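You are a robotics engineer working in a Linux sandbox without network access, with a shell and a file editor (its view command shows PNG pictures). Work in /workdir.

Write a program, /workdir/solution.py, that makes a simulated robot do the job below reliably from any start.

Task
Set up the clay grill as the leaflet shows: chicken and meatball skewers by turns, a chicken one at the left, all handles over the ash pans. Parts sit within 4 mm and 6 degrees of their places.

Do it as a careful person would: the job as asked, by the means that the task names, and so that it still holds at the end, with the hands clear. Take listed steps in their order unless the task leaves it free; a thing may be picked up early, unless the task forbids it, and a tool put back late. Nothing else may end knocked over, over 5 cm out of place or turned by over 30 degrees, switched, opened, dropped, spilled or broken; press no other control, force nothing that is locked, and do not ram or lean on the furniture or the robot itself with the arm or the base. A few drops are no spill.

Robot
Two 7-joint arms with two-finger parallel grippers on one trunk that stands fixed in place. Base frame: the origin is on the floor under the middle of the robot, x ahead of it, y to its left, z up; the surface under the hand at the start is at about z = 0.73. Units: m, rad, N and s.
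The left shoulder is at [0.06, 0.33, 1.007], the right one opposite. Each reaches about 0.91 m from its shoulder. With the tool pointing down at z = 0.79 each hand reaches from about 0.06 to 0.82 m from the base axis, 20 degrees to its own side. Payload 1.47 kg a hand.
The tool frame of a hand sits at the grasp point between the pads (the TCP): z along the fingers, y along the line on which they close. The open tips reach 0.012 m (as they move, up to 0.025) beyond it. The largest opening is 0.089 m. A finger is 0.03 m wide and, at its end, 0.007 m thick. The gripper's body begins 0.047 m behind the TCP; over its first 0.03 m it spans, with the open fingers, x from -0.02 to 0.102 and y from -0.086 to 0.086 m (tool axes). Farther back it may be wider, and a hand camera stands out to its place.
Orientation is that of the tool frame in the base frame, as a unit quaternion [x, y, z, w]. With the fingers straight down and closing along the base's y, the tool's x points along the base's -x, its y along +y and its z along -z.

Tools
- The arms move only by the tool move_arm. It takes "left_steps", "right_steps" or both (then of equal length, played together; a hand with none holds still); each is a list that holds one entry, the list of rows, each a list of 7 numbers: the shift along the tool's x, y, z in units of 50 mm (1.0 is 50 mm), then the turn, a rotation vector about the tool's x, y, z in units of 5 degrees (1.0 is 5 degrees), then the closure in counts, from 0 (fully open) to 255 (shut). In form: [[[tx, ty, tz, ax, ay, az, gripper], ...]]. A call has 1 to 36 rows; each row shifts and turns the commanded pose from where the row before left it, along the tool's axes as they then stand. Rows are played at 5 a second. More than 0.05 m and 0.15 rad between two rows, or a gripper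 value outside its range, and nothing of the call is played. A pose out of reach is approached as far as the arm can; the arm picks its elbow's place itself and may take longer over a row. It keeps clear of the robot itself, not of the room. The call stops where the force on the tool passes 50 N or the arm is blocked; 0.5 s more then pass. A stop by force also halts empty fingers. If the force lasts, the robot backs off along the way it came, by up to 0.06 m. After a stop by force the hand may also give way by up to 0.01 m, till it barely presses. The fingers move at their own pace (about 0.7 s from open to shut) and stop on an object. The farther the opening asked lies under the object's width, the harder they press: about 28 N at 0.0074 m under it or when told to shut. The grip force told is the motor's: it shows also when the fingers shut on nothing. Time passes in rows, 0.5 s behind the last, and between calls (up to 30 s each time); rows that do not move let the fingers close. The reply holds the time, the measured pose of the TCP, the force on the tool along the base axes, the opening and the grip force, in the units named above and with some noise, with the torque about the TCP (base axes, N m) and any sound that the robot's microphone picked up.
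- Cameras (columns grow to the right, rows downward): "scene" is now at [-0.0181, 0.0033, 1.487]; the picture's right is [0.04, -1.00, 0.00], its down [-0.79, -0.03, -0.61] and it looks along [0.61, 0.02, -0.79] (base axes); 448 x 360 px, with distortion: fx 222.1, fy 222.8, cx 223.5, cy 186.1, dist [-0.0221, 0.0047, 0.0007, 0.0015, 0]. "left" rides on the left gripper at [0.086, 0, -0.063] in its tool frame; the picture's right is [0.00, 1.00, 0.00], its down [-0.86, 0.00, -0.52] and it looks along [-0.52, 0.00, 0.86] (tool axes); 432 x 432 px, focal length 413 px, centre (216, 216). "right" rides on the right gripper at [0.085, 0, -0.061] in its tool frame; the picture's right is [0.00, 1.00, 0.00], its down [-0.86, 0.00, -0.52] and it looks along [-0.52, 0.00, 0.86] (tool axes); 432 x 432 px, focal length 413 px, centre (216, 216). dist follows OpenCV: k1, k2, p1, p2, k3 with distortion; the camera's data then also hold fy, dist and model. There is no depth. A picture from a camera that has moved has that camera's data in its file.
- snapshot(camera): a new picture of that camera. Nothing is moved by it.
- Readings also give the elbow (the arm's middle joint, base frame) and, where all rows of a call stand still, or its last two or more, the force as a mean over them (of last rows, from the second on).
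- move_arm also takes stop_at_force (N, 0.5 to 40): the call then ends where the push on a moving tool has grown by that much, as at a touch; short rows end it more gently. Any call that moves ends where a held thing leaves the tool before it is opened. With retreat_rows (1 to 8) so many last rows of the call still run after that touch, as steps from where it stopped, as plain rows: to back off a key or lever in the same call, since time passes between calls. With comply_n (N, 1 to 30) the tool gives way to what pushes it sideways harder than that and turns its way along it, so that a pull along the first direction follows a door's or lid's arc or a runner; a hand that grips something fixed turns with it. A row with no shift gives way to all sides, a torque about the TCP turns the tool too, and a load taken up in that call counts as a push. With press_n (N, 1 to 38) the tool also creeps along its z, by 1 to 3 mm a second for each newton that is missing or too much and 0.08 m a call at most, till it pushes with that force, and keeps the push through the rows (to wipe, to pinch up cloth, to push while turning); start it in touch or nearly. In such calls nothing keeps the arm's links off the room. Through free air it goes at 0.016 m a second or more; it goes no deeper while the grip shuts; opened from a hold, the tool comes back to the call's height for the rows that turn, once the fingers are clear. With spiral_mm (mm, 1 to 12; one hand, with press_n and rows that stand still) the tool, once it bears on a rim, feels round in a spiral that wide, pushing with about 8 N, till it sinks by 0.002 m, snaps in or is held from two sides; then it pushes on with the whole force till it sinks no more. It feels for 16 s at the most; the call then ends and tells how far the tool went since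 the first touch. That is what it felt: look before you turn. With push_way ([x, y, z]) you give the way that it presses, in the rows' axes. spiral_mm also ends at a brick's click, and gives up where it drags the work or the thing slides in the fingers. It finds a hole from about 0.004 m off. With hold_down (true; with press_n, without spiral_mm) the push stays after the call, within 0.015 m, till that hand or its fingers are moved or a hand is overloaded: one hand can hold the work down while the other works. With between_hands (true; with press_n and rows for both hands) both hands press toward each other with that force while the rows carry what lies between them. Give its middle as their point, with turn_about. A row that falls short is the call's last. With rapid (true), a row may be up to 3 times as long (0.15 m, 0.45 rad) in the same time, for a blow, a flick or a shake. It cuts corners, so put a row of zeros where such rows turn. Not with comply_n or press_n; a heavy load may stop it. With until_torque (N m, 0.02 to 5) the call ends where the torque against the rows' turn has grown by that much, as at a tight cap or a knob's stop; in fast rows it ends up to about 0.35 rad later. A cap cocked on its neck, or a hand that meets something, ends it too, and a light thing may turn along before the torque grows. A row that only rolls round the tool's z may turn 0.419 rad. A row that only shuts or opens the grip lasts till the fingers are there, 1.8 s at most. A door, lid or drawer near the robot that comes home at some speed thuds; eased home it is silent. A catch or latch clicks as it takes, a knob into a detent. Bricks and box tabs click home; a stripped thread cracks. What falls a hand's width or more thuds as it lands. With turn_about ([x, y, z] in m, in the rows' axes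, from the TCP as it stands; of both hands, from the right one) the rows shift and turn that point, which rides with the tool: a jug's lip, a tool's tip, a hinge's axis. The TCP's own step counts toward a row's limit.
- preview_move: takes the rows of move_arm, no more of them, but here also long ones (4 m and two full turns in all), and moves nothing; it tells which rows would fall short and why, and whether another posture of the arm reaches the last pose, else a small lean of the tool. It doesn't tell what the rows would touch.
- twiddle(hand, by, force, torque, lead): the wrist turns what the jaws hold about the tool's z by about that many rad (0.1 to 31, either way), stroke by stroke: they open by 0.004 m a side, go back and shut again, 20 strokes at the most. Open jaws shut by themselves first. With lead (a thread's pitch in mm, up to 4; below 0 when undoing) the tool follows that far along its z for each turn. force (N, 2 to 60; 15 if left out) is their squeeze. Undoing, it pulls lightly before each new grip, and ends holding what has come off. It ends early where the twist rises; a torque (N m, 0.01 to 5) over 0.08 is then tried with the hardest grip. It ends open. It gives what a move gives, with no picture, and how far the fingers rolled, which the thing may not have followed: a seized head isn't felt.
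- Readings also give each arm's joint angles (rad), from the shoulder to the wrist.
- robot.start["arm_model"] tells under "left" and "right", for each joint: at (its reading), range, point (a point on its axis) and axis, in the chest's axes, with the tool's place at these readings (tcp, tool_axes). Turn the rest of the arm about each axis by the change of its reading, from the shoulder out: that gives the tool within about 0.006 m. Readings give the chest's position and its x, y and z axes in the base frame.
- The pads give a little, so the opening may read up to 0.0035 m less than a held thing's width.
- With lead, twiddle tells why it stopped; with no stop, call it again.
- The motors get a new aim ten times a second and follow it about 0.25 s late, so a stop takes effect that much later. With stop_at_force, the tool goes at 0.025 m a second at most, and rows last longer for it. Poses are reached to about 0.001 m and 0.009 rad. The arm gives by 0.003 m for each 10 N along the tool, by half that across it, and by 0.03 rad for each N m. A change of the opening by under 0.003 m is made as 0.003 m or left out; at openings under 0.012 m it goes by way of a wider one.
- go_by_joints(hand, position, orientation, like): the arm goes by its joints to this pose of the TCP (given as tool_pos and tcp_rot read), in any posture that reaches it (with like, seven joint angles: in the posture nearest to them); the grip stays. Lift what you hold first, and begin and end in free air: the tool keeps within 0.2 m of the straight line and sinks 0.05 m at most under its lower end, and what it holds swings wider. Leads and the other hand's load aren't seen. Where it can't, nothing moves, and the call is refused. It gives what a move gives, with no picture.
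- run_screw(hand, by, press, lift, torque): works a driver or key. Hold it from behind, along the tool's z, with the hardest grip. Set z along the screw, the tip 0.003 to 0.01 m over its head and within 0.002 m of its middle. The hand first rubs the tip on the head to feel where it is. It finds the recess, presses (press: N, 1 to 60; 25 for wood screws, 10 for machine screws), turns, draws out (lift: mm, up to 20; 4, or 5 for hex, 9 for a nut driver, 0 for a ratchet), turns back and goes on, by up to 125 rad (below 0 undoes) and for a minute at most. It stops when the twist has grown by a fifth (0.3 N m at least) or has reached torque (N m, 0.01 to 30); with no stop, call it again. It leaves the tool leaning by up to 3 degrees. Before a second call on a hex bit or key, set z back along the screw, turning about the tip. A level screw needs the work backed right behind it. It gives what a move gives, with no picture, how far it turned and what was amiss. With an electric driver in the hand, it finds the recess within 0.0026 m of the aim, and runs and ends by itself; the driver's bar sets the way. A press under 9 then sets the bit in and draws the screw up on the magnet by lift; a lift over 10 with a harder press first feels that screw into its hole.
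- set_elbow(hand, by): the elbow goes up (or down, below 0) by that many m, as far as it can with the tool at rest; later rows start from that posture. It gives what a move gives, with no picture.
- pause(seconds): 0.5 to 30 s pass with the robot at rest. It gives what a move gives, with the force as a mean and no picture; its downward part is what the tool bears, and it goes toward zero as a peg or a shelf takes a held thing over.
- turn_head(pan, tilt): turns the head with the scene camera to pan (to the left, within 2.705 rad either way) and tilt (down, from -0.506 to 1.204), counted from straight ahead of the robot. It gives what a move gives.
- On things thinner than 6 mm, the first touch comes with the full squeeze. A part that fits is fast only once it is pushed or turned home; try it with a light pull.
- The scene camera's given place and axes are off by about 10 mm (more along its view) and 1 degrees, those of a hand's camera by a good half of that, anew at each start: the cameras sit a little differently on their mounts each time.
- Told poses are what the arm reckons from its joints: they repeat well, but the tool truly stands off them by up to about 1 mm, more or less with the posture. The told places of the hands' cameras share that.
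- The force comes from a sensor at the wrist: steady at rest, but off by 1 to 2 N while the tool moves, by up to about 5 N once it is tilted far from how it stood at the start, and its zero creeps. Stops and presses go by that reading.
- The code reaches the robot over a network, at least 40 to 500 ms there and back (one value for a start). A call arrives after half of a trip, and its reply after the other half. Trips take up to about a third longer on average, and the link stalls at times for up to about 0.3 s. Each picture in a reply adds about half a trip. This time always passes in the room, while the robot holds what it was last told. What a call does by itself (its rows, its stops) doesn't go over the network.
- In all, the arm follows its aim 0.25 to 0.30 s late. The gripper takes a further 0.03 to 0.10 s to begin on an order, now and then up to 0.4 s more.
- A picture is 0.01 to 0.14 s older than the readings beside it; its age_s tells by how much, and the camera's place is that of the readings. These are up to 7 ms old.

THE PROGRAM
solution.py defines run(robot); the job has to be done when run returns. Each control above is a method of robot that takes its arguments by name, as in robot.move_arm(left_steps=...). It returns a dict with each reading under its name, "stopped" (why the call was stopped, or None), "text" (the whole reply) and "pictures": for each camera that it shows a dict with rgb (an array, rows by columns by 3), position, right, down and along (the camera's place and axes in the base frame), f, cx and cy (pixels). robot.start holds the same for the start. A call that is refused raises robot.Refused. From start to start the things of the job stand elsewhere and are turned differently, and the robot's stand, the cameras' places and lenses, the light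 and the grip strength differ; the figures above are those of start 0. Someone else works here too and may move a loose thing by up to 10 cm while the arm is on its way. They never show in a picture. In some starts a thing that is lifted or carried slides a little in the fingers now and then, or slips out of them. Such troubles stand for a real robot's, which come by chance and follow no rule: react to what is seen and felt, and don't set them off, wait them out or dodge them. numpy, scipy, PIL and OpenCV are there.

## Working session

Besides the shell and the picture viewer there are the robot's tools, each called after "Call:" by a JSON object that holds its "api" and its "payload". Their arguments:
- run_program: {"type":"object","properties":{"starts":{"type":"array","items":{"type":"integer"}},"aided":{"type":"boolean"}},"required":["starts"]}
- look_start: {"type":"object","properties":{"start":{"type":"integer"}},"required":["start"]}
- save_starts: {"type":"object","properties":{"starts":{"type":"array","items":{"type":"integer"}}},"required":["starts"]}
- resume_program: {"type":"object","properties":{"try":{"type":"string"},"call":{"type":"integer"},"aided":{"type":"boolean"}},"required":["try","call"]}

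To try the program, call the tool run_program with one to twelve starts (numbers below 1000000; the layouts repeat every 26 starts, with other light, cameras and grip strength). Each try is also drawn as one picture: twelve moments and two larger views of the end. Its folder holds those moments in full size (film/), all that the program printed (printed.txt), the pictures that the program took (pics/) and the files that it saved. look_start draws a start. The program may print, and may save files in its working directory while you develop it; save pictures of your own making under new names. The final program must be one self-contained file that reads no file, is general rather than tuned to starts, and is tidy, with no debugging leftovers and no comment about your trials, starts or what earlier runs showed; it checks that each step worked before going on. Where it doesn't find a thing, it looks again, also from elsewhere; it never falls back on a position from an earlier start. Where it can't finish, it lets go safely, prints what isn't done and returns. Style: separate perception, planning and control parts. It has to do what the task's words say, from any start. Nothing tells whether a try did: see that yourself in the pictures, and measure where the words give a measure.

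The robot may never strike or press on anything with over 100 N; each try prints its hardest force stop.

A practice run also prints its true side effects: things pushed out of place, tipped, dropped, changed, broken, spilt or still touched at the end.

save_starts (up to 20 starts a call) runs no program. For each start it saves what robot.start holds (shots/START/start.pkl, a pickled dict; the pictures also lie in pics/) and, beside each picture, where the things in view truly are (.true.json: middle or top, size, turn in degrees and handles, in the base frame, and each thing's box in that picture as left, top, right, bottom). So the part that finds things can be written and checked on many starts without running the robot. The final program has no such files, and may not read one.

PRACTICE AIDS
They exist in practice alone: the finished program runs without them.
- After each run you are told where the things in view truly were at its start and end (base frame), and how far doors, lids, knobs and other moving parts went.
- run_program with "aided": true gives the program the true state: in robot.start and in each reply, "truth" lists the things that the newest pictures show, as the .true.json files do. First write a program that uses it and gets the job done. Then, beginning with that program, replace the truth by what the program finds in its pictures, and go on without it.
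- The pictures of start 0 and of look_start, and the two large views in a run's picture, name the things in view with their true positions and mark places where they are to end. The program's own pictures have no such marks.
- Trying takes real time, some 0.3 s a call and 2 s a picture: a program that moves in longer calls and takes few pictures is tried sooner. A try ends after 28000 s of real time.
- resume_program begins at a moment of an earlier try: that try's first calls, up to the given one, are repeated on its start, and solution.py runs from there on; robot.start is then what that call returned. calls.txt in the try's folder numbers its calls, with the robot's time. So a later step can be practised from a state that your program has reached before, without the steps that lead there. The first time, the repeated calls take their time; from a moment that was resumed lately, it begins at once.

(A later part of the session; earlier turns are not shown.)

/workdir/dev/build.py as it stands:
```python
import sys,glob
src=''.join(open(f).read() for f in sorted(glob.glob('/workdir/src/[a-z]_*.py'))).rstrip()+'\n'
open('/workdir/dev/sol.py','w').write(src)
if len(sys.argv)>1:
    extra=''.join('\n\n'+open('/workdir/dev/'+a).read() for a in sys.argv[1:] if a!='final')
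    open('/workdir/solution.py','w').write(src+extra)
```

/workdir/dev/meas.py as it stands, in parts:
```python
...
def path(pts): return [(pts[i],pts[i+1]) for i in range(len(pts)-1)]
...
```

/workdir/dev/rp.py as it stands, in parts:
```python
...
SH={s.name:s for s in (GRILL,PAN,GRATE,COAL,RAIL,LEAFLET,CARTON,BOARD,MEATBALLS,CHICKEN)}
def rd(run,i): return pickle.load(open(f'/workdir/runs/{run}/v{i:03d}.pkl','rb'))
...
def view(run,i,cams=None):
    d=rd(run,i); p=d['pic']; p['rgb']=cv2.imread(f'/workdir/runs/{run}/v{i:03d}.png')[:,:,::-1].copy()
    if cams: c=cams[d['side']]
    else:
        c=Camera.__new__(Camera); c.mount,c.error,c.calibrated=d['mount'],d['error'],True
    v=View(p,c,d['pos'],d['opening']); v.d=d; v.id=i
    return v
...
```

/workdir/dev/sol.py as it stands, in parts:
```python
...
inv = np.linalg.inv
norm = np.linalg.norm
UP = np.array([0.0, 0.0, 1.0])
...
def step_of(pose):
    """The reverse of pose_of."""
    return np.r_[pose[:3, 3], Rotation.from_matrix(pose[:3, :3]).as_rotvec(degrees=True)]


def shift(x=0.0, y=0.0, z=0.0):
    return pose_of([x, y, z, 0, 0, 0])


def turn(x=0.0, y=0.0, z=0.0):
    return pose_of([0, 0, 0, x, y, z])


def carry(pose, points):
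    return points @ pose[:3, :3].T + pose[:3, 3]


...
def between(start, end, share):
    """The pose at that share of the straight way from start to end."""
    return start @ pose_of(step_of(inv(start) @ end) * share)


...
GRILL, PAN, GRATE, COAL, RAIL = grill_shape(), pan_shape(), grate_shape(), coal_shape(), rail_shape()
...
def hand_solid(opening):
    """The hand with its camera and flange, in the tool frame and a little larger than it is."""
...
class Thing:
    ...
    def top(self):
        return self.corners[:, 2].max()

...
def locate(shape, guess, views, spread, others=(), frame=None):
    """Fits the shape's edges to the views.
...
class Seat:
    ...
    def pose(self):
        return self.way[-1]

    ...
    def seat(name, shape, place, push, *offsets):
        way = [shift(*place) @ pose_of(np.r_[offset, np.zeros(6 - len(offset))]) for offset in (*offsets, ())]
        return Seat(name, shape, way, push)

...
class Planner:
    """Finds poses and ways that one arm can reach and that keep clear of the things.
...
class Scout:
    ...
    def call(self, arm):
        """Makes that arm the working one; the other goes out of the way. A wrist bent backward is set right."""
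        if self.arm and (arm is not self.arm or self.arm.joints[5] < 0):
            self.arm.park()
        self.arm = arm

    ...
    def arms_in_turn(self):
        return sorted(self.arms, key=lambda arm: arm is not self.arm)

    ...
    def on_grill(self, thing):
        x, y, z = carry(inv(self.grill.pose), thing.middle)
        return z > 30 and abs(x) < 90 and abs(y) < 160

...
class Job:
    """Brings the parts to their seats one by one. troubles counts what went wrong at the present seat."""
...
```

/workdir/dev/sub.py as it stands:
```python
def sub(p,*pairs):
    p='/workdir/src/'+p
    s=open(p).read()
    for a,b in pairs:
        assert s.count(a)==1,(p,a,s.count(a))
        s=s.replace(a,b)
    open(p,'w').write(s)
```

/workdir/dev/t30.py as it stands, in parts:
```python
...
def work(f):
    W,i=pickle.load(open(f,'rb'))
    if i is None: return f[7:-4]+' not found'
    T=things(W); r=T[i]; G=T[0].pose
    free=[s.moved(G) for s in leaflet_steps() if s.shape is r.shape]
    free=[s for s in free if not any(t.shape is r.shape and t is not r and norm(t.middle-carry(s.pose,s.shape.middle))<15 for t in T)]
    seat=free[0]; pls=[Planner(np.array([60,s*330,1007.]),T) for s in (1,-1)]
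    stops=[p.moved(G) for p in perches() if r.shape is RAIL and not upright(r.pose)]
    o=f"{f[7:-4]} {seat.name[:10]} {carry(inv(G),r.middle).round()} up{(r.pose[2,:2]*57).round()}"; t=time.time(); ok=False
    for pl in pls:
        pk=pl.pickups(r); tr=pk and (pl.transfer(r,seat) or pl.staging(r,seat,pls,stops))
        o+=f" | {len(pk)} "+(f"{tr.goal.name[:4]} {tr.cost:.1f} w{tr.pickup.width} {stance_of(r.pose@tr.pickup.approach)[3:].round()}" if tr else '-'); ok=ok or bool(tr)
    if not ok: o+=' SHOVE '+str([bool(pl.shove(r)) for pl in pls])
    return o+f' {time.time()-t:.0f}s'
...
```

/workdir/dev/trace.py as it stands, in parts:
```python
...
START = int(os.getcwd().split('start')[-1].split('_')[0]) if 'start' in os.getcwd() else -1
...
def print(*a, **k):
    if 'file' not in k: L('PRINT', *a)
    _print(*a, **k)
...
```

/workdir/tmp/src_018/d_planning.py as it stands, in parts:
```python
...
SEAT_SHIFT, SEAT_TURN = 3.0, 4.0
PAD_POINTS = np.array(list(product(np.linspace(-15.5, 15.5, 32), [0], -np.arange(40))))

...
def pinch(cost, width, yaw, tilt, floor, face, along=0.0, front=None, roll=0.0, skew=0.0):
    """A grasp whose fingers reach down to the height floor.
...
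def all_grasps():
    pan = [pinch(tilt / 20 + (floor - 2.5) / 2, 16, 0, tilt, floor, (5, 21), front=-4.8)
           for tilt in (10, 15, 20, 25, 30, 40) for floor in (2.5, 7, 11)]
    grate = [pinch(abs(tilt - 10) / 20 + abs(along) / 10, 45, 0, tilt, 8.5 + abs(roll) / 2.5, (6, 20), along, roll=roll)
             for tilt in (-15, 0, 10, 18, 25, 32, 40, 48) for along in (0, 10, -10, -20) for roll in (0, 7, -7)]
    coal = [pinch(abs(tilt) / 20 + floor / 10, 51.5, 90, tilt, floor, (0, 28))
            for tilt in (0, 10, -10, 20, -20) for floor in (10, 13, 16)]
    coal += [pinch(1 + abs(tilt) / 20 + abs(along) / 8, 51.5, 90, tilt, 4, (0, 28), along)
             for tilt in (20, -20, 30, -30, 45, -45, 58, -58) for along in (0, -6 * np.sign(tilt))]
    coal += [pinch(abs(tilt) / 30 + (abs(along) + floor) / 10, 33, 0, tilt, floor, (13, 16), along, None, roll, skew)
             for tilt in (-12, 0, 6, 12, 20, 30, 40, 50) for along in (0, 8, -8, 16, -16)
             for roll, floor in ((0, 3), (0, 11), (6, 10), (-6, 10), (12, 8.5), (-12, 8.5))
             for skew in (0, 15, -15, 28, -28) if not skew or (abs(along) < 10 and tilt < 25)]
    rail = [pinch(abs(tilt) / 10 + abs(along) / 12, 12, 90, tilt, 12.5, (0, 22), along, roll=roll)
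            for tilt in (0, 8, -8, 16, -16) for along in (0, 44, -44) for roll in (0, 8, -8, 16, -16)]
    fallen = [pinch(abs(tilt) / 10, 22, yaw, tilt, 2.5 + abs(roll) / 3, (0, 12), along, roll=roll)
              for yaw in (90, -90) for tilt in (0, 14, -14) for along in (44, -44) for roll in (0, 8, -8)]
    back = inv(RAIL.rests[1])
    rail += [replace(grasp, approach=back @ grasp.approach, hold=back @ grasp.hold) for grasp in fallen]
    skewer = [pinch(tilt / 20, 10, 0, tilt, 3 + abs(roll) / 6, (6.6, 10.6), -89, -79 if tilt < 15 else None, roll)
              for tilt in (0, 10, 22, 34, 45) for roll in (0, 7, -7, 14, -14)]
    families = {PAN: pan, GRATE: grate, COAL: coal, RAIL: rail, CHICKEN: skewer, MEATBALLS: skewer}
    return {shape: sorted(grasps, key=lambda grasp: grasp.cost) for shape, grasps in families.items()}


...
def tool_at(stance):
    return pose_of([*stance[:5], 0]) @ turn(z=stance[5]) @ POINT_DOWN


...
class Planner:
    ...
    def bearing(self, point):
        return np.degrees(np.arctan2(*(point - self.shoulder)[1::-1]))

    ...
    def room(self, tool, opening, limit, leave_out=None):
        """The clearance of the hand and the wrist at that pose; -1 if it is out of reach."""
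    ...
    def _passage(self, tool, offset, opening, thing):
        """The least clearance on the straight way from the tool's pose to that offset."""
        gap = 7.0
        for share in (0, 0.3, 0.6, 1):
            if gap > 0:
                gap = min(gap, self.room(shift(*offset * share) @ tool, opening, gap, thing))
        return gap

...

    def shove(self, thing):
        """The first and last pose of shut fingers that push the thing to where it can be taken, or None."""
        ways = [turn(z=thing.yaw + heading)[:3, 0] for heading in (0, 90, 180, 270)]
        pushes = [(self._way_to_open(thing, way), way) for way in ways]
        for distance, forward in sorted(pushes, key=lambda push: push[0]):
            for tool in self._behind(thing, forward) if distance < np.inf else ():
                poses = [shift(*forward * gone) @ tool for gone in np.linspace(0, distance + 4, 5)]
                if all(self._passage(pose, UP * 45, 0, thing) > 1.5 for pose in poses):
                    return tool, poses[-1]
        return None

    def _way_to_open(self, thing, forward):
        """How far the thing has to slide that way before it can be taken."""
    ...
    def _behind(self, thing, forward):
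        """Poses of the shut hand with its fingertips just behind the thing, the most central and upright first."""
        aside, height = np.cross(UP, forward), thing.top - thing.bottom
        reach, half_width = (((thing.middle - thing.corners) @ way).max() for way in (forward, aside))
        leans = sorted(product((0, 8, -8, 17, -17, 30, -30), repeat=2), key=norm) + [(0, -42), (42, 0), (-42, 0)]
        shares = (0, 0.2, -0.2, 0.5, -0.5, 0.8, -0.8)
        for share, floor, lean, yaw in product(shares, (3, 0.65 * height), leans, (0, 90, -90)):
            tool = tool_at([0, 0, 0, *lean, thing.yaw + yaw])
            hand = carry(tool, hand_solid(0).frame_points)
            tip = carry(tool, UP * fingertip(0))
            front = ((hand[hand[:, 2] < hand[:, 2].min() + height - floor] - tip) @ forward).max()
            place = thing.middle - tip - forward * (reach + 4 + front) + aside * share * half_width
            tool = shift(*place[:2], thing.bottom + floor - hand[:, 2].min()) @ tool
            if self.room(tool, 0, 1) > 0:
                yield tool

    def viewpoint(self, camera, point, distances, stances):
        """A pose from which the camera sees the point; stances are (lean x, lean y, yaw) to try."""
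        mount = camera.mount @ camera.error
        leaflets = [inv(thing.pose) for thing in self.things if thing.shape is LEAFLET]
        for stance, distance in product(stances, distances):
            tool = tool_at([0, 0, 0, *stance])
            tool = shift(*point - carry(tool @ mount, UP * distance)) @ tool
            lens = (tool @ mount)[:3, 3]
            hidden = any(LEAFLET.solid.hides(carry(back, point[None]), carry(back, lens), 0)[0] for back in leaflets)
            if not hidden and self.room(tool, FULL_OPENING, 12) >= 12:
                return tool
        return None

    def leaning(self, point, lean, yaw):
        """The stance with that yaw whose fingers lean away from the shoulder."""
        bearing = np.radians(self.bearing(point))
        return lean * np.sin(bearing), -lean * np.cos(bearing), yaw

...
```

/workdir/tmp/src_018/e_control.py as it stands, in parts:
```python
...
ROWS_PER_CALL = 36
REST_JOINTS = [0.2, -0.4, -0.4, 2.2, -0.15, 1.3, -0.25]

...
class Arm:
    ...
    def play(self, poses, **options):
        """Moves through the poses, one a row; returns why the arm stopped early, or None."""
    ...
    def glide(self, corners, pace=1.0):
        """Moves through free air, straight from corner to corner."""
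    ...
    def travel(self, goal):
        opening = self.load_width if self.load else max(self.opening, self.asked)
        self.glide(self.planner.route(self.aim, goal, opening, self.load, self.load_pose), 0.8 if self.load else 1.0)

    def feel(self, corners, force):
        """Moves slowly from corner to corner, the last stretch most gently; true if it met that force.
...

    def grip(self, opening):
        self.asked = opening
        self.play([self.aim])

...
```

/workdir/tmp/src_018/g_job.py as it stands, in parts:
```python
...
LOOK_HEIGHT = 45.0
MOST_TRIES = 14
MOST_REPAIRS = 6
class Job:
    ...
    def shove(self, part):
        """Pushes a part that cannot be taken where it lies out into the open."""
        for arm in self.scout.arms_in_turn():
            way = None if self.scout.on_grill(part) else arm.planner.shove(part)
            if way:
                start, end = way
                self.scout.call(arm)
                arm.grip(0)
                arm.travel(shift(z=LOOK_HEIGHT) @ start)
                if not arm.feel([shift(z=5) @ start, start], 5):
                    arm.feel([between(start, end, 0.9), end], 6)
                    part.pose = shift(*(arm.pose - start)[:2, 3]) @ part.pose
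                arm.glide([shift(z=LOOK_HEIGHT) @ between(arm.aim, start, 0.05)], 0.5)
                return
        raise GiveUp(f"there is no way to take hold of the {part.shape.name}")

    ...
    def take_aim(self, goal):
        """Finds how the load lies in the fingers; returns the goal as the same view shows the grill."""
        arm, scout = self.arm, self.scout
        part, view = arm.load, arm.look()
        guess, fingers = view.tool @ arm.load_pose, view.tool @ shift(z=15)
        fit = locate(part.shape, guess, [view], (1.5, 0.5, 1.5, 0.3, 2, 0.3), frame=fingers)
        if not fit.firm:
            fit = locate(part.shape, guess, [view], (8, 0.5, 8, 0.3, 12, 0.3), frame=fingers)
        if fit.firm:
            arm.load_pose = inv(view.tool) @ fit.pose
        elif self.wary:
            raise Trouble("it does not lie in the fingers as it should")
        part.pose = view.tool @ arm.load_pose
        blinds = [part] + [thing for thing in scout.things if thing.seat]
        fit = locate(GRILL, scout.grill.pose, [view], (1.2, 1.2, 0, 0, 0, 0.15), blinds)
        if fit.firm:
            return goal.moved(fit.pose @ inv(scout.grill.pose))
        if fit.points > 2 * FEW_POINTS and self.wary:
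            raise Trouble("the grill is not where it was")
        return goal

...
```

```bash
cd /workdir; python3 dev/ls.py 018_start81 | cut -c1-220 | sed -n 1,70p; cat runs/018_start81/printed.txt | head; cat dev/rp.py | head -50
```

```text
== 018_start81

#53 left ash pan | l d c1.2 w16 v17:70 v18:89 G:0w0 f[-2.5 1.1 0.9] G:83 v19:68(1.8 0.5 0 0 0 0)
#70 right ash pan | r d c0.9 w16 v20:79 v21:88 G:0w0 T[-2.5 -0.1 -0.7] G:85 v22:77
#89 right fire grate | r d c3.2 w45 v23:78 !!the fingers did not get hold of it G:88 FOUND [fire grate, [975.3, -285.5, 730, 0, 0, 21.6]] dropped [fire grate] | noplan | l d c2.2 w45 v26:77 v27:76(1.9 0 0 0 0 -0.1) G:94 
#121 left fire grate | noplan !!shove 0s None !!shove 0s None !!there is no way to take hold of the fire grate. !!left fire grate, charcoal stick 1, charcoal stick 2, charcoa
right fire grate: the fingers did not get hold of it
Stopped: there is no way to take hold of the fire grate.
Not done: left fire grate, charcoal stick 1, charcoal stick 2, charcoal stick 3, charcoal stick 4, charcoal stick 5, charcoal stick 6, rear rail, front rail, chicken skewer in notch 1, chicken skewer in notch 3, chicken skewer in notch 5, meatball skewer in notch 2, meatball skewer in notch 4, meatball skewer in notch 6.
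sim 250s calls 123 views 28 wall 402s
# helpers for traced runs
from ds import *
import glob
SH={s.name:s for s in (GRILL,PAN,GRATE,COAL,RAIL,LEAFLET,CARTON,BOARD,MEATBALLS,CHICKEN)}
def rd(run,i): return pickle.load(open(f'/workdir/runs/{run}/v{i:03d}.pkl','rb'))
def cams_of(run):
    cams={}
    for f in sorted(glob.glob(f'/workdir/runs/{run}/v*.pkl'))[:45]:
        d=pickle.load(open(f,'rb')); c=Camera.__new__(Camera); c.mount,c.error,c.calibrated=d['mount'],d['error'],True; cams[d['side']]=c
    return cams
def view(run,i,cams=None):
    d=rd(run,i); p=d['pic']; p['rgb']=cv2.imread(f'/workdir/runs/{run}/v{i:03d}.png')[:,:,::-1].copy()
    if cams: c=cams[d['side']]
    else:
        c=Camera.__new__(Camera); c.mount,c.error,c.calibrated=d['mount'],d['error'],True
    v=View(p,c,d['pos'],d['opening']); v.d=d; v.id=i
    return v
def things(d): return [Thing(SH[t[0]],*t[1:]) for t in d]
def label(m,s):
    cv2.putText(m,s,(4,16),cv2.FONT_HERSHEY_SIMPLEX,0.55,(0,255,255),1,cv2.LINE_AA); return m
def sheet(ims,cols,out='/tmp/m.png'):
    while len(ims)%cols: ims.append(np.zeros_like(ims[0]))
    cv2.imwrite(out,np.vstack([np.hstack(ims[i:i+cols]) for i in range(0,len(ims),cols)]))
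if __name__=='__main__':
    import sys
    run,cols,scale=sys.argv[1],int(sys.argv[2]),float(sys.argv[3]); ims=[]
    for i in map(int,sys.argv[4:]):
        v=view(run,i); f=v.d['fits']
        last={}
        for q in f: last[q['shape']]=q
        m=None
        for q in last.values():
            if m is not None: v.image_keep=v.image
            mm=draw(v,[(SH[q['shape']],q['pose'])],scale,things(q['others']))
            if m is None: m=mm; base=draw(v,[],scale)
            else: ch=(mm!=base).any(2); m[ch]=mm[ch]
        if m is None: m=draw(v,[],scale)
        ims.append(label(m,f'v{i} '+' '.join(k[:7] for k in last)))
    sheet(ims,cols)
```

```bash
cd /workdir; grep -n "INSTALL right fire" -A 32 runs/018_start81/log.txt | cut -c1-260; grep "thing" runs/018_start81/log.txt | cut -c1-120; cd dev; python3 rp.py 018_start81 3 1.0 23 24 25
```

```text
117:[ 89  180.9] INSTALL right fire grate wall 316
118-[ 89  180.9]   plan 0.1s [891.8 -254.8 730.0 0.0 0.0 19.6] ('right', 'direct', 'cost 3.2 w 45 open 61', array([879.5, -259.2, 766.6, 10.7, -30.1, 19.6]), array([610.6, -5.8, 826.5, 1.0, -32.0, 1.7]))
119-[ 89  180.9]   PICK [879.5 -259.2 766.6 10.7 -30.1 19.6]
120-[ 90  185.5]     mv r n=15  p=[880.7 -258.9 812.1] F=[0.3, -0.8, 0.1] M=[0.12, 0.04, 0.07] w=60.7/0.0 
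121-[ 92  186.7]   view 23 r [880.6 -258.4 812.2 10.7 -30.2 19.6] aimerr [0.1 0.1 0.1] J -0.08 1.21 0.30 0.84 -0.14 0.58 -0.29
122-[ 92  186.7]   fit fire grate v23 match=0.78/0.68/780 step=[-0.4 0.0 0.0 0.0 0.0 0.1] at=[891.4 -254.9 730.0 0.0 0.0 19.8]
123-[ 93  188.0]     mv r n=1  p=[879.4 -258.8 799.3] F=[0.4, -0.8, -0.1] M=[0.11, 0.06, 0.06] w=60.7/0.0 
124-[ 94  190.4]     mv r n=8 stop5 p=[878.7 -259.1 765.6] F=[0.0, -1.0, -0.3] M=[0.15, -0.03, 0.07] w=60.7/0.1 
125-[ 94  190.4]       felt  [-0.4 0.2 -1.0] [0.1 -0.2 -0.2] F [0.0 -1.0 -0.3]
126-[ 95  191.7]     mv r n=1  p=[878.8 -259.4 765.9] F=[0.0, -0.9, 0.0] M=[0.12, 0.01, 0.07] w=0.0/22.7 
127-[ 96  193.1]     mv r n=1  p=[878.8 -259.4 765.9] F=[0.0, -0.7, -0.1] M=[0.1, 0.0, 0.05] w=61.2/0.1 
128-[ 97  194.6]     mv r n=4  p=[878.8 -259.0 810.3] F=[-0.2, -0.6, -0.1] M=[0.09, -0.02, 0.04] w=61.2/0.1 
129-[ 97  194.6] PRINT right fire grate: the fingers did not get hold of it
130-[ 98  198.4]     mv r n=15  p=[493.0 50.3 1041.6] F=[0.2, -0.7, 0.0] M=[0.08, 0.02, 0.08] w=88.8/0.1 
131-[100  199.7]   view 24 r [493.2 50.2 1041.3 1.6 -48.1 1.8] aimerr [0.0 -0.1 0.1] J 1.37 -0.01 -0.49 2.08 -1.02 0.71 1.52
132-[100  199.7]   fit grill v24 match=0.88/0.84/888 step=[-0.2 -0.2 0.0 0.0 0.0 -0.0] at=[621.5 61.3 729.9 0.0 0.0 1.7]
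133-[100  199.7]   SEEK [891.4 -254.9 740.0] {'thorough': False}
134-[101  203.4]     mv r n=13  p=[780.0 -261.2 1050.6] F=[-0.1, -0.4, 0.2] M=[0.07, 0.01, 0.03] w=88.8/0.1 
135-[103  204.6]   view 25 r [780.0 -261.4 1050.7 0.0 -30.8 0.0] aimerr [-0.0 -0.1 -0.1] J 0.49 0.53 -0.53 1.36 0.29 0.78 -0.05
136-[103  204.6]   FOUND [('fire grate', array([975.3, -285.5, 730.0, 0.0, 0.0, 21.6]))] dropped ['fire grate']
137-[103  204.6]   plan 0.0s [975.3 -285.5 730.0 0.0 0.0 21.6] None
138-[103  204.6]   plan 0.1s [883.4 412.8 730.0 0.0 0.0 18.2] ('left', 'direct', 'cost 2.2 w 45 open 61', array([880.5, 411.8, 766.6, 10.0, -30.4, 18.2]), array([620.4, -5.7, 826.5, 0.9, -32.0, 1.7]))
139-[104  209.4]     mv r n=13  p=[379.2 -419.0 1040.7] F=[0.0, -0.5, -0.3] M=[0.08, 0.0, 0.01] w=88.8/0.0 
140-[104  209.4]   PICK [880.5 411.8 766.6 10.0 -30.4 18.2]
141-[105  213.4]     mv l n=16  p=[880.5 411.1 811.4] F=[-0.5, -1.3, 0.1] M=[0.17, -0.07, 0.08] w=61.6/0.0 
142-[107  214.6]   view 26 l [880.5 411.1 811.7 10.0 -30.4 18.2] aimerr [0.0 -0.1 0.0] J 0.05 1.21 -0.28 0.84 0.15 0.57 0.24
143-[107  214.6]   fit fire grate v26 match=0.77/0.63/688 step=[-0.4 0.5 0.0 0.0 0.0 -0.1] at=[882.9 413.1 730.0 0.0 0.0 18.2]
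144-[108  215.9]     mv l n=1  p=[879.9 411.9 799.3] F=[-0.8, -1.2, 0.5] M=[0.15, -0.07, 0.06] w=61.6/0.1 
145-[109  218.3]     mv l n=8 stop5 p=[880.9 412.0 766.4] F=[-0.6, -1.2, 0.1] M=[0.16, -0.06, 0.08] w=61.6/0.1 
146-[109  218.3]       felt  [0.9 -0.2 -0.2] [0.0 0.0 0.0] F [-0.6 -1.2 0.1]
147-[110  220.0]     mv l n=1  p=[880.0 412.2 765.8] F=[-1.1, -1.5, 0.9] M=[0.38, 0.14, 0.08] w=44.9/27.9 
148-[111  221.9]     mv l n=6  p=[879.9 412.4 810.7] F=[-0.7, -1.3, -3.9] M=[0.16, -0.05, 0.07] w=44.9/28.0 
149-[111  221.9]   PUT [623.4 -5.6 789.9 0.0 0.0 1.7]
[ 53   91.9]   thing grill [621.4 60.4 729.9 0.0 0.0 1.6]
[ 53   91.9]   thing leaflet [822.4 98.5 730.0 0.0 0.0 4.2]
[ 53   91.9]   thing board [605.9 322.1 730.0 0.0 0.0 -3.7]
[ 53   91.9]   thing board [605.5 -215.8 730.0 0.0 0.0 -2.5]
[ 53   91.9]   thing carton [930.1 -377.4 730.0 0.0 0.0 -6.0]
[ 53   91.9]   thing ash pan [581.2 538.2 730.0 0.0 0.0 -34.8]
[ 53   91.9]   thing ash pan [545.7 -430.2 730.0 0.0 0.0 7.5]
[ 53   91.9]   thing fire grate [891.8 -254.8 730.0 0.0 0.0 19.6]
[ 53   91.9]   thing fire grate [883.4 412.8 730.0 0.0 0.0 18.2]
[ 53   91.9]   thing charcoal stick [738.7 288.0 730.0 0.0 0.0 -4.1]
[ 53   91.9]   thing charcoal stick [760.3 -175.4 730.0 0.0 0.0 -10.4]
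[ 53   91.9]   thing charcoal stick [761.1 229.2 730.0 0.0 0.0 -7.2]
[ 53   91.9]   thing charcoal stick [756.5 -317.9 730.0 0.0 0.0 26.9]
[ 53   91.9]   thing charcoal stick [756.7 381.3 730.0 0.0 0.0 -15.8]
[ 53   91.9]   thing charcoal stick [755.6 -72.9 730.0 0.0 0.0 -26.8]
[ 53   91.9]   thing skewer rail [417.3 187.0 730.0 0.0 0.0 -4.5]
[ 53   91.9]   thing skewer rail [431.5 -123.3 730.0 0.0 0.0 20.2]
[ 53   91.9]   thing chicken skewer [620.3 320.4 738.0 0.0 0.0 -3.8]
[ 53   91.9]   thing chicken skewer [623.4 374.2 738.0 0.0 0.0 -3.8]
[ 53   91.9]   thing chicken skewer [616.8 266.6 738.0 0.0 0.0 -3.7]
[ 53   91.9]   thing meatball skewer [621.8 -163.4 738.0 0.0 0.0 -2.5]
[ 53   91.9]   thing meatball skewer [619.8 -217.4 738.0 0.0 0.0 -2.6]
[ 53   91.9]   thing meatball skewer [617.5 -271.2 738.0 0.0 0.0 -2.5]
```

View /tmp/m.png

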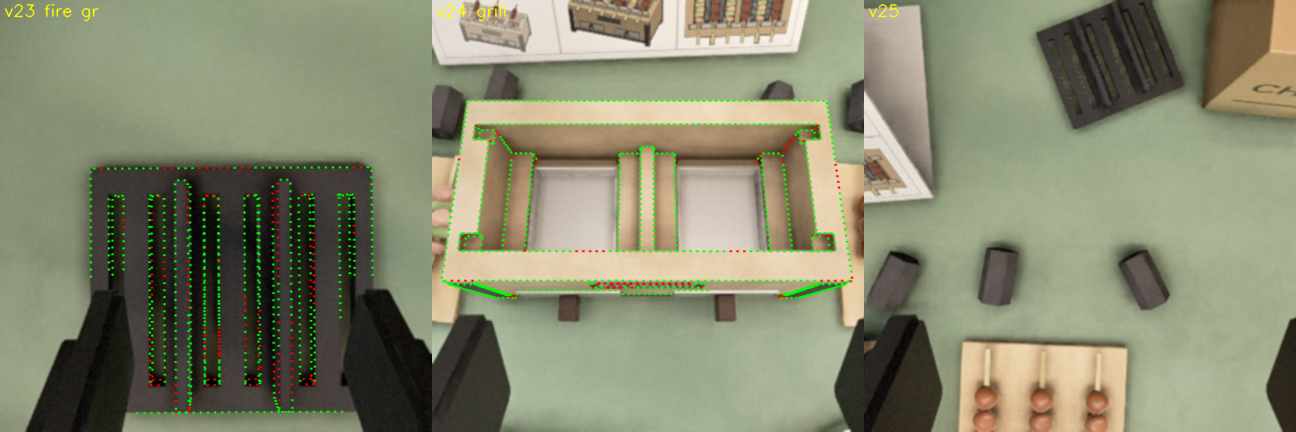

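```bash
cd /workdir/dev; python3 build.py >/dev/null; cat > t32.py <<'E'
from rp import *
run='018_start89'
for i in (24,28,29,44):
    v=view(run,i)
    q=[f for f in v.d['fits'] if f['shape']=='fire grate']
    if not q: continue
    q=q[0]
    if q['frame'] is None: continue
    for sp in ((8,0.5,8,0.3,12,0.3),(8,1,8,4,12,0.3),(8,1,8,4,12,2)):
        f=locate(GRATE,q['guess'],[v],sp,frame=q['frame']); fr=q['frame']
        print(i,sp,f'{f.match:.2f} {f.weakest:.2f}',step_of(inv(fr)@f.pose@inv(q['guess'])@fr).round(1), 'w',round(v.opening,1))
E
python3 t32.py; grep -n "plan\|PRINT" ../runs/018_start89/log.txt | sed -n 3,12p | cut -c1-220
```

```text
24 (8, 0.5, 8, 0.3, 12, 0.3) 0.49 0.44 [ 2.3 -1.3 -2.6  0.5 -0.3  0.1] w 45.7
24 (8, 1, 8, 4, 12, 0.3) 0.54 0.46 [-2.5 -1.  -0.8  0.9  6.7  0.3] w 45.7
24 (8, 1, 8, 4, 12, 2) 0.75 0.74 [-0.2  1.5  0.3  5.5  0.4  4.1] w 45.7
28 (8, 0.5, 8, 0.3, 12, 0.3) 0.56 0.49 [-2.5 -1.2 -1.   0.1  7.1  0.5] w 45.7
28 (8, 1, 8, 4, 12, 0.3) 0.54 0.46 [-2.1 -1.4 -1.4 -0.1  6.7  0.4] w 45.7
28 (8, 1, 8, 4, 12, 2) 0.78 0.76 [0.1 1.8 0.2 5.3 0.2 4.8] w 45.7
29 (8, 0.5, 8, 0.3, 12, 0.3) 0.84 0.87 [-2.1  1.4 -4.1 -0.3 22.7 -0.3] w 44.6
29 (8, 1, 8, 4, 12, 0.3) 0.84 0.81 [-2.1  1.4 -4.1 -0.3 22.8 -0.3] w 44.6
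29 (8, 1, 8, 4, 12, 2) 0.84 0.81 [-2.1  1.4 -4.1 -0.4 22.7 -0.4] w 44.6
44 (8, 0.5, 8, 0.3, 12, 0.3) 0.58 0.51 [-2.8 -1.1 -0.5  0.1  6.5  0.4] w 45.7
44 (8, 1, 8, 4, 12, 0.3) 0.54 0.53 [ 1.5 -1.  -1.8  0.4  0.1  0.5] w 45.7
44 (8, 1, 8, 4, 12, 2) 0.78 0.74 [-1.1  1.4  1.   4.8  0.7  4.2] w 45.7
117:[ 88  178.2]   plan 0.1s [895.0 -266.1 730.0 0.0 0.0 29.2] ('right', 'direct', 'cost 3.9 w 45 open 61', array([889.8, -265.3, 769.0, 14.5, -37.8, 31.7]), array([650.4, -17.4, 829.0, 3.5, -39.8, 5.0]))
132:[ 98  198.2] PRINT right fire grate: it does not lie in the fingers as it should
147:[109  222.3]   plan 0.1s [894.7 -266.4 730.0 0.0 0.0 29.2] ('right', 'direct', 'cost 3.9 w 45 open 61', array([889.5, -265.7, 769.0, 14.5, -37.8, 31.8]), array([650.3, -17.2, 829.0, 3.5, -39.8, 5.0]))
179:[131  260.5] PRINT right fire grate: the grill is not where it was
218:[175  339.2]   plan 0.1s [894.7 -267.5 730.8 0.5 0.5 29.7] ('right', 'direct', 'cost 3.9 w 45 open 61', array([889.8, -267.1, 769.9, 15.1, -37.2, 32.1]), array([650.2, -17.1, 829.0, 3.5, -39.8, 5.0]))
249:[196  386.0]   plan 0.1s [782.6 506.3 730.0 0.0 0.0 26.2] ('left', 'direct', 'cost 0.4 w 45 open 61', array([781.0, 505.5, 764.3, 4.4, -9.0, 26.2]), array([641.4, 116.1, 824.1, 0.9, -10.0, 5.0]))
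255:[200  395.1] PRINT left fire grate: it is not where it was
263:[206  406.2]   plan 0.1s [835.3 469.0 730.0 0.0 0.0 25.3] ('left', 'direct', 'cost 1.1 w 45 open 61', array([833.1, 468.0, 766.3, 10.7, -22.6, 25.3]), array([641.5, 116.5, 826.1, 2.1, -24.9, 4.8]))
289:[223  437.9]   plan 0.4s [771.1 379.8 730.0 0.0 0.0 -17.1] ('left', 'direct', 'cost 3.3 w 51.5 open 68', array([770.2, 376.7, 766.4, 19.1, -5.9, 72.9]), array([643.8, 120.3, 833.1, -19.9, -1.6, -85.3]))
316:[241  475.5]   plan 0.3s [766.8 310.0 730.0 0.0 0.0 3.5] ('left', 'direct', 'cost 3.9 w 51.5 open 68', array([766.8, 310.0, 768.5, -0.0, 0.0, -86.5]), array([640.7, 157.1, 835.1, -0.0, 0.0, -85.3]))
```

```bash
cd /workdir/dev; cat > t33.py <<'E'
# in-hand fits: narrow vs wide vs free
from rp import *
import sys
from multiprocessing import Pool
SP=((1.5,0.5,1.5,0.3,2,0.3),(8,0.5,8,0.3,12,0.3),(3,1,3,4,4,4))
def work(f):
    run,i=f.split('/')[-2],int(f[-7:-4]); d=rd(run,i)
    q=[x for x in d['fits'] if x['frame'] is not None and x['shape']!='grill']
    if not q: return None
    q=q[0]; v=view(run,i); out=[]
    for sp in SP:
        f=locate(SH[q['shape']],q['guess'],[v],sp,frame=q['frame']); fr=q['frame']
        out.append((f.match,f.weakest,f.points,step_of(inv(fr)@f.pose@inv(q['guess'])@fr)))
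    return run,i,q['shape'],out
if __name__=='__main__':
    fs=sorted(glob.glob('/workdir/runs/018_start*/v*.pkl'))
    with Pool(2) as p: R=[r for r in p.imap(work,fs,8) if r]
    pickle.dump(R,open('/tmp/t33.pkl','wb'))
    for s in sorted({r[2] for r in R}):
        A=np.array([[o[0] for o in r[3]] for r in R if r[2]==s])
        print(s,len(A),'narrow',np.percentile(A[:,0],[0,10,50,100]).round(2),'wide-narrow',np.percentile(A[:,1]-A[:,0],[0,50,90,100]).round(2),'free-narrow',np.percentile(A[:,2]-A[:,0],[0,50,90,100]).round(2))
    for r in R:
        o=r[3]
        if max(o[1][0],o[2][0])>o[0][0]+0.06: print(r[0][-2:],r[1],r[2][:8],*[f'{x[0]:.2f}/{x[1]:.2f} {x[3].round(1)}' for x in o])
E
time python3 t33.py
```

```text
ash pan 24 narrow [0.84 0.88 0.9  0.92] wide-narrow [-0.01  0.    0.    0.01] free-narrow [-0.01  0.    0.01  0.02]
charcoal stick 67 narrow [0.67 0.78 0.93 1.  ] wide-narrow [-0.31  0.    0.01  0.14] free-narrow [-0.03  0.    0.01  0.11]
chicken skewer 33 narrow [0.8  0.82 0.88 0.94] wide-narrow [-0.02  0.02  0.07  0.14] free-narrow [-0.02  0.02  0.07  0.09]
fire grate 28 narrow [0.53 0.56 0.79 0.86] wide-narrow [-0.04 -0.    0.03  0.27] free-narrow [-0.09  0.    0.25  0.27]
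meatball skewer 33 narrow [0.78 0.81 0.87 0.92] wide-narrow [-0.02  0.03  0.07  0.11] free-narrow [-0.02  0.02  0.05  0.08]
skewer rail 25 narrow [0.84 0.92 0.95 0.99] wide-narrow [-0.03  0.    0.    0.05] free-narrow [-0.01  0.    0.01  0.03]
79 75 meatball 0.78/0.63 [ 0.4  0.1 -0.   0.  -0.3 -0.1] 0.86/0.62 [-1.   0.1  0.9  0.   1.6 -0. ] 0.85/0.65 [-1.   0.1  0.8  0.2  1.6 -0.1]
80 37 charcoal 0.67/0.64 [ 2.2  0.  -2.3 -0.   0.7  0. ] 0.75/0.74 [ 2.9 -0.  -2.9 -0.1 -1.6  0. ] 0.78/0.76 [ 3.1  0.  -3.  -0.4 -2.5 -0.2]
80 64 chicken  0.89/0.63 [ 0.2 -0.1  0.2 -0.  -0.7 -0. ] 0.91/0.63 [ 0.1 -0.1  0.4 -0.  -1.3  0. ] 0.96/0.66 [-0.8 -0.1  0.9 -0.7  0.5 -0.2]
80 70 meatball 0.84/0.64 [ 0.3 -0.1  0.1  0.  -0.7 -0.1] 0.91/0.72 [-1.2 -0.1  1.   0.   1.1 -0.1] 0.84/0.67 [ 0.5 -0.  -0.1  0.4 -0.8 -0.1]
82 63 chicken  0.83/0.64 [-0.2 -0.1  0.5  0.  -1.3 -0. ] 0.98/1.00 [-1.8 -0.1  2.6  0.  -5.4  0. ] 0.93/0.65 [-1.4 -0.   1.6  0.6 -1.3  0.1]
83 67 chicken  0.81/0.57 [-0.3  0.5  0.6 -0.1 -0.5  0.1] 0.91/0.60 [-4.   0.8  4.6 -0.1 -3.8  0.2] 0.88/0.54 [-2.7  0.1  2.9 -3.5 -1.9 -0.4]
83 70 meatball 0.81/0.58 [-0.2 -0.3  0.8  0.1 -1.3 -0.1] 0.89/0.60 [-3.  -0.5  3.7  0.1 -3.3 -0.2] 0.87/0.63 [-1.   0.1  1.6  3.8 -2.4  0.4]
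85 66 chicken  0.83/0.63 [ 0.1 -0.  -0.3  0.  -0.6  0. ] 0.92/0.63 [-1.3 -0.   0.7  0.   1.   0.1] 0.90/0.65 [-1.1  0.   0.5  0.5  1.2  0.2]
85 69 meatball 0.83/0.65 [-0.5  0.3  0.8 -0.  -1.1 -0.1] 0.90/0.65 [-2.7  0.3  2.8 -0.  -2.1  0. ] 0.88/0.67 [-1.7  0.1  1.6 -2.   0.7 -0.5]
85 75 meatball 0.82/0.65 [-0.1  0.4  1.  -0.  -1.4 -0.1] 0.93/0.64 [-2.1  0.4  2.7 -0.  -1.6  0. ] 0.88/0.67 [-1.2  0.3  1.6 -1.8  0.4 -0.5]
86 68 chicken  0.84/0.63 [ 0.   0.3 -0.5 -0.   0.3  0.1] 0.90/0.71 [-1.   0.3  0.1 -0.   2.3  0.1] 0.91/0.66 [-0.6  0.1  0.2 -1.2 -0.7 -0. ]
87 30 charcoal 0.69/0.66 [-0.4 -0.   2.8  0.  -0.2 -0. ] 0.83/0.82 [-1.1 -0.   3.5 -0.   2.4  0.1] 0.77/0.76 [-0.9 -0.   3.4  0.1  2.2  0.1]
87 91 chicken  0.86/0.64 [ 0.4  0.2 -0.1 -0.   0.3  0.1] 0.87/0.63 [-0.3  0.2  0.1 -0.   3.1  0.1] 0.93/0.67 [ 0.5  0.1 -0.2  0.2  0.4  0.4]
87 97 chicken  0.80/0.64 [-0.3  0.2  0.1 -0.  -0.6  0.1] 0.88/0.62 [-2.   0.1  1.8 -0.  -1.4  0.1] 0.85/0.66 [-0.8  0.   0.8  0.3 -1.6  0.5]
89 24 fire gra 0.53/0.44 [-0.2 -1.2  0.3  0.3  1.3  0.1] 0.49/0.44 [ 2.3 -1.3 -2.6  0.5 -0.3  0.1] 0.75/0.74 [-0.2  1.5  0.3  5.5  0.3  4.1]
89 28 fire gra 0.53/0.44 [ 0.4 -1.1  0.   0.1  0.8  0.6] 0.56/0.49 [-2.5 -1.2 -1.   0.1  7.1  0.5] 0.78/0.77 [0.1 1.8 0.2 5.3 0.2 4.9]
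89 29 fire gra 0.57/0.56 [ 0.8  1.5  0.3 -0.   6.7 -0.3] 0.84/0.87 [-2.1  1.4 -4.1 -0.3 22.7 -0.3] 0.85/0.82 [-2.   1.3 -4.2 -0.4 22.4 -0.4]
89 30 fire gra 0.58/0.61 [ 0.2 -0.1 -1.5 -0.1  1.1 -0.1] 0.85/0.93 [-2.9 -0.1 -4.2 -0.1 15.6 -0.1] 0.84/0.81 [-2.9 -0.1 -4.2 -0.2 15.4 -0.2]
89 44 fire gra 0.53/0.45 [-0.8 -1.1 -0.4  0.   2.7  0.3] 0.58/0.51 [-2.8 -1.1 -0.5  0.1  6.5  0.4] 0.78/0.73 [-1.1  1.4  1.   4.8  0.6  4.2]
89 90 meatball 0.85/0.64 [-0.2  0.1  0.2 -0.  -0.3  0.1] 0.92/0.64 [-1.8  0.2  1.6 -0.   0.7  0. ] 0.87/0.66 [-0.5 -0.   0.5 -1.3 -0.6 -0.1]
real	0m15.844s
user	0m26.189s
sys	0m1.558s
```

```bash
cd /workdir/dev; cat > /tmp/e1.py <<'E'
import sys; sys.path.insert(0,'/workdir/dev')
from sub import sub
sub('d_planning.py',
("""    grate = [pinch(abs(tilt - 10) / 20 + abs(along) / 10, 45, 0, tilt, 8.5 + abs(roll) / 2.5, (6, 20), along, roll=roll)
             for tilt in (-15, 0, 10, 18, 25, 32, 40, 48) for along in (0, 10, -10, -20) for roll in (0, 7, -7)]
""",
"""    grate = [pinch(abs(tilt - 10) / 20 + abs(along) / 10 + abs(roll) / 2, 45, 0, tilt, 8.5 + abs(roll) / 2.5,
                   (6, 20), along, roll=roll)
             for tilt in (-15, 0, 10, 18, 25, 32, 40, 48) for along in (0, 10, -10, -20) for roll in (0, 7, -7)]
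    # A grate is too wide to line up with the fingers.
    grate = [replace(grasp, hold=grasp.approach) for grasp in grate]
"""),
("""    def shove(self, thing):
        \"\"\"The first and last pose of shut fingers that push the thing to where it can be taken, or None.\"\"\"
        ways = [turn(z=thing.yaw + heading)[:3, 0] for heading in (0, 90, 180, 270)]
        pushes = [(self._way_to_open(thing, way), way) for way in ways]
        for distance, forward in sorted(pushes, key=lambda push: push[0]):
            for tool in self._behind(thing, forward) if distance < np.inf else ():
                poses = [shift(*forward * gone) @ tool for gone in np.linspace(0, distance + 4, 5)]
                if all(self._passage(pose, UP * 45, 0, thing) > 1.5 for pose in poses):
                    return tool, poses[-1]
        return None
""",
"""    def shove(self, thing, on_top):
        \"\"\"The first and last pose of shut fingers that slide the thing to where it can be taken, or None.\"\"\"
        ways = [turn(z=thing.yaw + heading)[:3, 0] for heading in range(0, 360, 45 if on_top else 90)]
        slides = [(self._way_to_open(thing, way), way) for way in ways]
        for distance, forward in sorted(slides, key=lambda slide: slide[0]):
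            if distance == np.inf:
                break
            for tool in self._on_top(thing) if on_top else self._behind(thing, forward):
                poses = [shift(*forward * gone) @ tool for gone in np.linspace(0, distance + 4, 5)]
                if all(self._passage(pose, UP * 45, 0, thing) > 1.5 for pose in poses):
                    return tool, poses[-1]
        return None
"""),
("""        leans = sorted(product((0, 8, -8, 17, -17, 30, -30), repeat=2), key=norm) + [(0, -42), (42, 0), (-42, 0)]
        shares = (0, 0.2, -0.2, 0.5, -0.5, 0.8, -0.8)
        for share, floor, lean, yaw in product(shares, (3, 0.65 * height), leans, (0, 90, -90)):
""",
"""        shares = (0, 0.2, -0.2, 0.5, -0.5, 0.8, -0.8)
        for share, floor, lean, yaw in product(shares, (3, 0.65 * height), SHOVE_LEANS, (0, 90, -90)):
"""),
("""    def viewpoint(self, camera""",
"""    def _on_top(self, thing):
        \"\"\"Poses of the shut hand with its fingertips just over the thing, the most central and upright first.\"\"\"
        bodies = [carry(thing.pose, body) for body in thing.shape.solid.bodies]
        tops = [body[body[:, 2] > body[:, 2].max() - 3] for body in bodies]
        points = [point for top in tops for point in (top.mean(0), *(0.6 * top + 0.4 * top.mean(0)))]
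        stances = [(*lean, thing.yaw + yaw) for lean in SHOVE_LEANS for yaw in (0, 90, -90)]
        stances += [self.leaning(thing.middle, lean, self.bearing(thing.middle)) for lean in (42, 48, 52, 56)]
        for point, stance in product(sorted(points, key=lambda point: norm(point - thing.middle)), stances):
            tool = tool_at([0, 0, 0, *stance])
            hand = carry(tool, hand_solid(0).corners)
            tool = shift(*point + 2 * UP - hand[hand[:, 2] < hand[:, 2].min() + 1].mean(0)) @ tool
            if self.room(tool, 0, 1) > 0:
                yield tool

    def viewpoint(self, camera"""),
("""PAD_POINTS =""","""SHOVE_LEANS = sorted(product((0, 8, -8, 17, -17, 30, -30), repeat=2), key=norm) + [(0, -42), (42, 0), (-42, 0)]
PAD_POINTS ="""))
sub('e_control.py',
("""    def grip(self, opening):
""",
"""    def drag(self, way):
        \"\"\"Presses the fingertips down on what they touch and draws it along by that shift.\"\"\"
        count = int(norm(way) / 5) + 1
        poses = [shift(*way * share) @ self.aim for share in np.linspace(0, 1, count + 1)]
        self.play(poses[:1] * 2 + poses, press_n=DRAG_FORCE, push_way=(-UP @ self.aim[:3, :3]).tolist())
        self.aim = self.pose

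    def grip(self, opening):
"""),
("""REST_JOINTS =""","""DRAG_FORCE = 10.0
REST_JOINTS ="""))
sub('g_job.py',
("""        \"\"\"Pushes a part that cannot be taken where it lies out into the open.\"\"\"
        for arm in self.scout.arms_in_turn():
            way = None if self.scout.on_grill(part) else arm.planner.shove(part)
            if way:
                start, end = way
                self.scout.call(arm)
                arm.grip(0)
                arm.travel(shift(z=LOOK_HEIGHT) @ start)
                if not arm.feel([shift(z=5) @ start, start], 5):
                    arm.feel([between(start, end, 0.9), end], 6)
                    part.pose = shift(*(arm.pose - start)[:2, 3]) @ part.pose
                arm.glide([shift(z=LOOK_HEIGHT) @ between(arm.aim, start, 0.05)], 0.5)
                return
""",
"""        \"\"\"Slides a part that cannot be taken where it lies into the open: from behind, or else from on top.\"\"\"
        for on_top, arm in product((False, True), self.scout.arms_in_turn()):
            way = None if self.scout.on_grill(part) else arm.planner.shove(part, on_top)
            if way:
                start, end = way
                self.scout.call(arm)
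                arm.grip(0)
                arm.travel(shift(z=LOOK_HEIGHT) @ start)
                touched = arm.feel([shift(z=5) @ start, shift(z=-6 * on_top) @ start], 5)
                if on_top and touched:
                    arm.drag((end - start)[:3, 3])
                elif not (on_top or touched):
                    arm.feel([between(start, end, 0.9), end], 6)
                part.pose = shift(*(arm.pose - start)[:2, 3]) @ part.pose
                arm.glide([shift(z=LOOK_HEIGHT) @ between(arm.aim, start, 0.05)], 0.5)
                return
"""),
("""        fit = locate(part.shape, guess, [view], (1.5, 0.5, 1.5, 0.3, 2, 0.3), frame=fingers)
        if not fit.firm:
            fit = locate(part.shape, guess, [view], (8, 0.5, 8, 0.3, 12, 0.3), frame=fingers)
        if fit.firm:
""",
"""        fits = [locate(part.shape, guess, [view], GRIP_PLAYS[0], frame=fingers)]
        if not fits[0].firm or fits[0].match < 0.7:
            fits += [locate(part.shape, guess, [view], spread, frame=fingers) for spread in GRIP_PLAYS[1:]]
        fit = max(fits, key=lambda fit: (fit.firm, fit.match))
        if fit.firm:
"""),
("""MOST_TRIES =""","""GRIP_PLAYS = ((1.5, 0.5, 1.5, 0.3, 2, 0.3), (8, 0.5, 8, 0.3, 12, 0.3), (3, 1, 3, 4, 4, 4))
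MOST_TRIES ="""))
E
python3 /tmp/e1.py; sed -i 's/lambda r, pl, t: L(.PRINT shove., /lambda r, pl, t, top: L("PRINT shove", top, /' trace.py; grep -n shove trace.py; python3 build.py
python3 - <<'E'
import sys; sys.path.insert(0,'/workdir/dev')
from rp import *
d=rd('018_start81',28); W=[(t[0],t[1]) for t in d['things']]
i=[k for k,t in enumerate(W) if t[0]=='fire grate' and t[1][0,3]>950][0]
pickle.dump((W,i),open('/tmp/h_81_28.pkl','wb'))
E
sed -i "s/if not ok: o+=' SHOVE '+str(\[bool(pl.shove(r)) for pl in pls\])/if not ok: o+=' SHOVE '+str([(lambda w: w and (stance_of(w[0]).round().tolist(),(w[1]-w[0])[:2,3].round().tolist()))(pl.shove(r,top)) for top in (0,1) for pl in pls])/" t30.py; time python3 t30.py | grep SHOVE
```

```text
56:wrap(Planner, 'shove', lambda r, pl, t, top: L("PRINT shove", top, f"{S['dt']:.0f}s", r and (stance_of(r[0]), r[1][:2, 3])))
56_78 charcoal s [ 57. 191.  22.] up[1. 0.] | 0 - | 0 - SHOVE [None, None, ([698.0, 251.0, 792.0, -0.0, -0.0, 54.0], [43.0, 7.0]), None] 4s
56_93 charcoal s [ 138. -212.   18.] up[-7. -8.] | 0 - | 14 - SHOVE [None, ([704.0, -129.0, 778.0, -0.0, 0.0, -41.0], [33.0, -29.0]), None, ([723.0, -143.0, 792.0, -0.0, 0.0, -41.0], [33.0, -29.0])] 17s
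81_28 left fire  [ 343. -357.   10.] up[0. 0.] | 0 - | 0 - SHOVE [None, None, None, ([923.0, -303.0, 765.0, 3.0, -52.0, 3.0], [-40.0, 17.0])] 1s
real	0m20.016s
user	0m36.743s
sys	0m0.109s
```

```bash
cd /workdir/dev; cat > x7.py <<'E'
# ---- practice-only fault injection: pretend there is no grasp and no push from behind
CUR = dict(done=set())
_choose, _shove, _init = Job.choose, Planner.shove, Job.__init__
def choose(self, part, seat):
    keys = ['stick 1', 'stick 2', 'stick 3'] + (['left fire', 'right fire', 'right ash'] if START != 81 else [])
    if any(k in seat.name for k in keys) and seat.name not in CUR['done']:
        CUR['done'].add(seat.name); return part, None
    return _choose(self, part, seat)
def init(self, robot):
    _init(self, robot); self.pending = self.pending[:7]
Job.choose, Job.__init__ = choose, init
Planner.shove = lambda pl, t, top: _shove(pl, t, top) if top else None
E
python3 build.py trace.py x7.py
```

```text
(no output)
```

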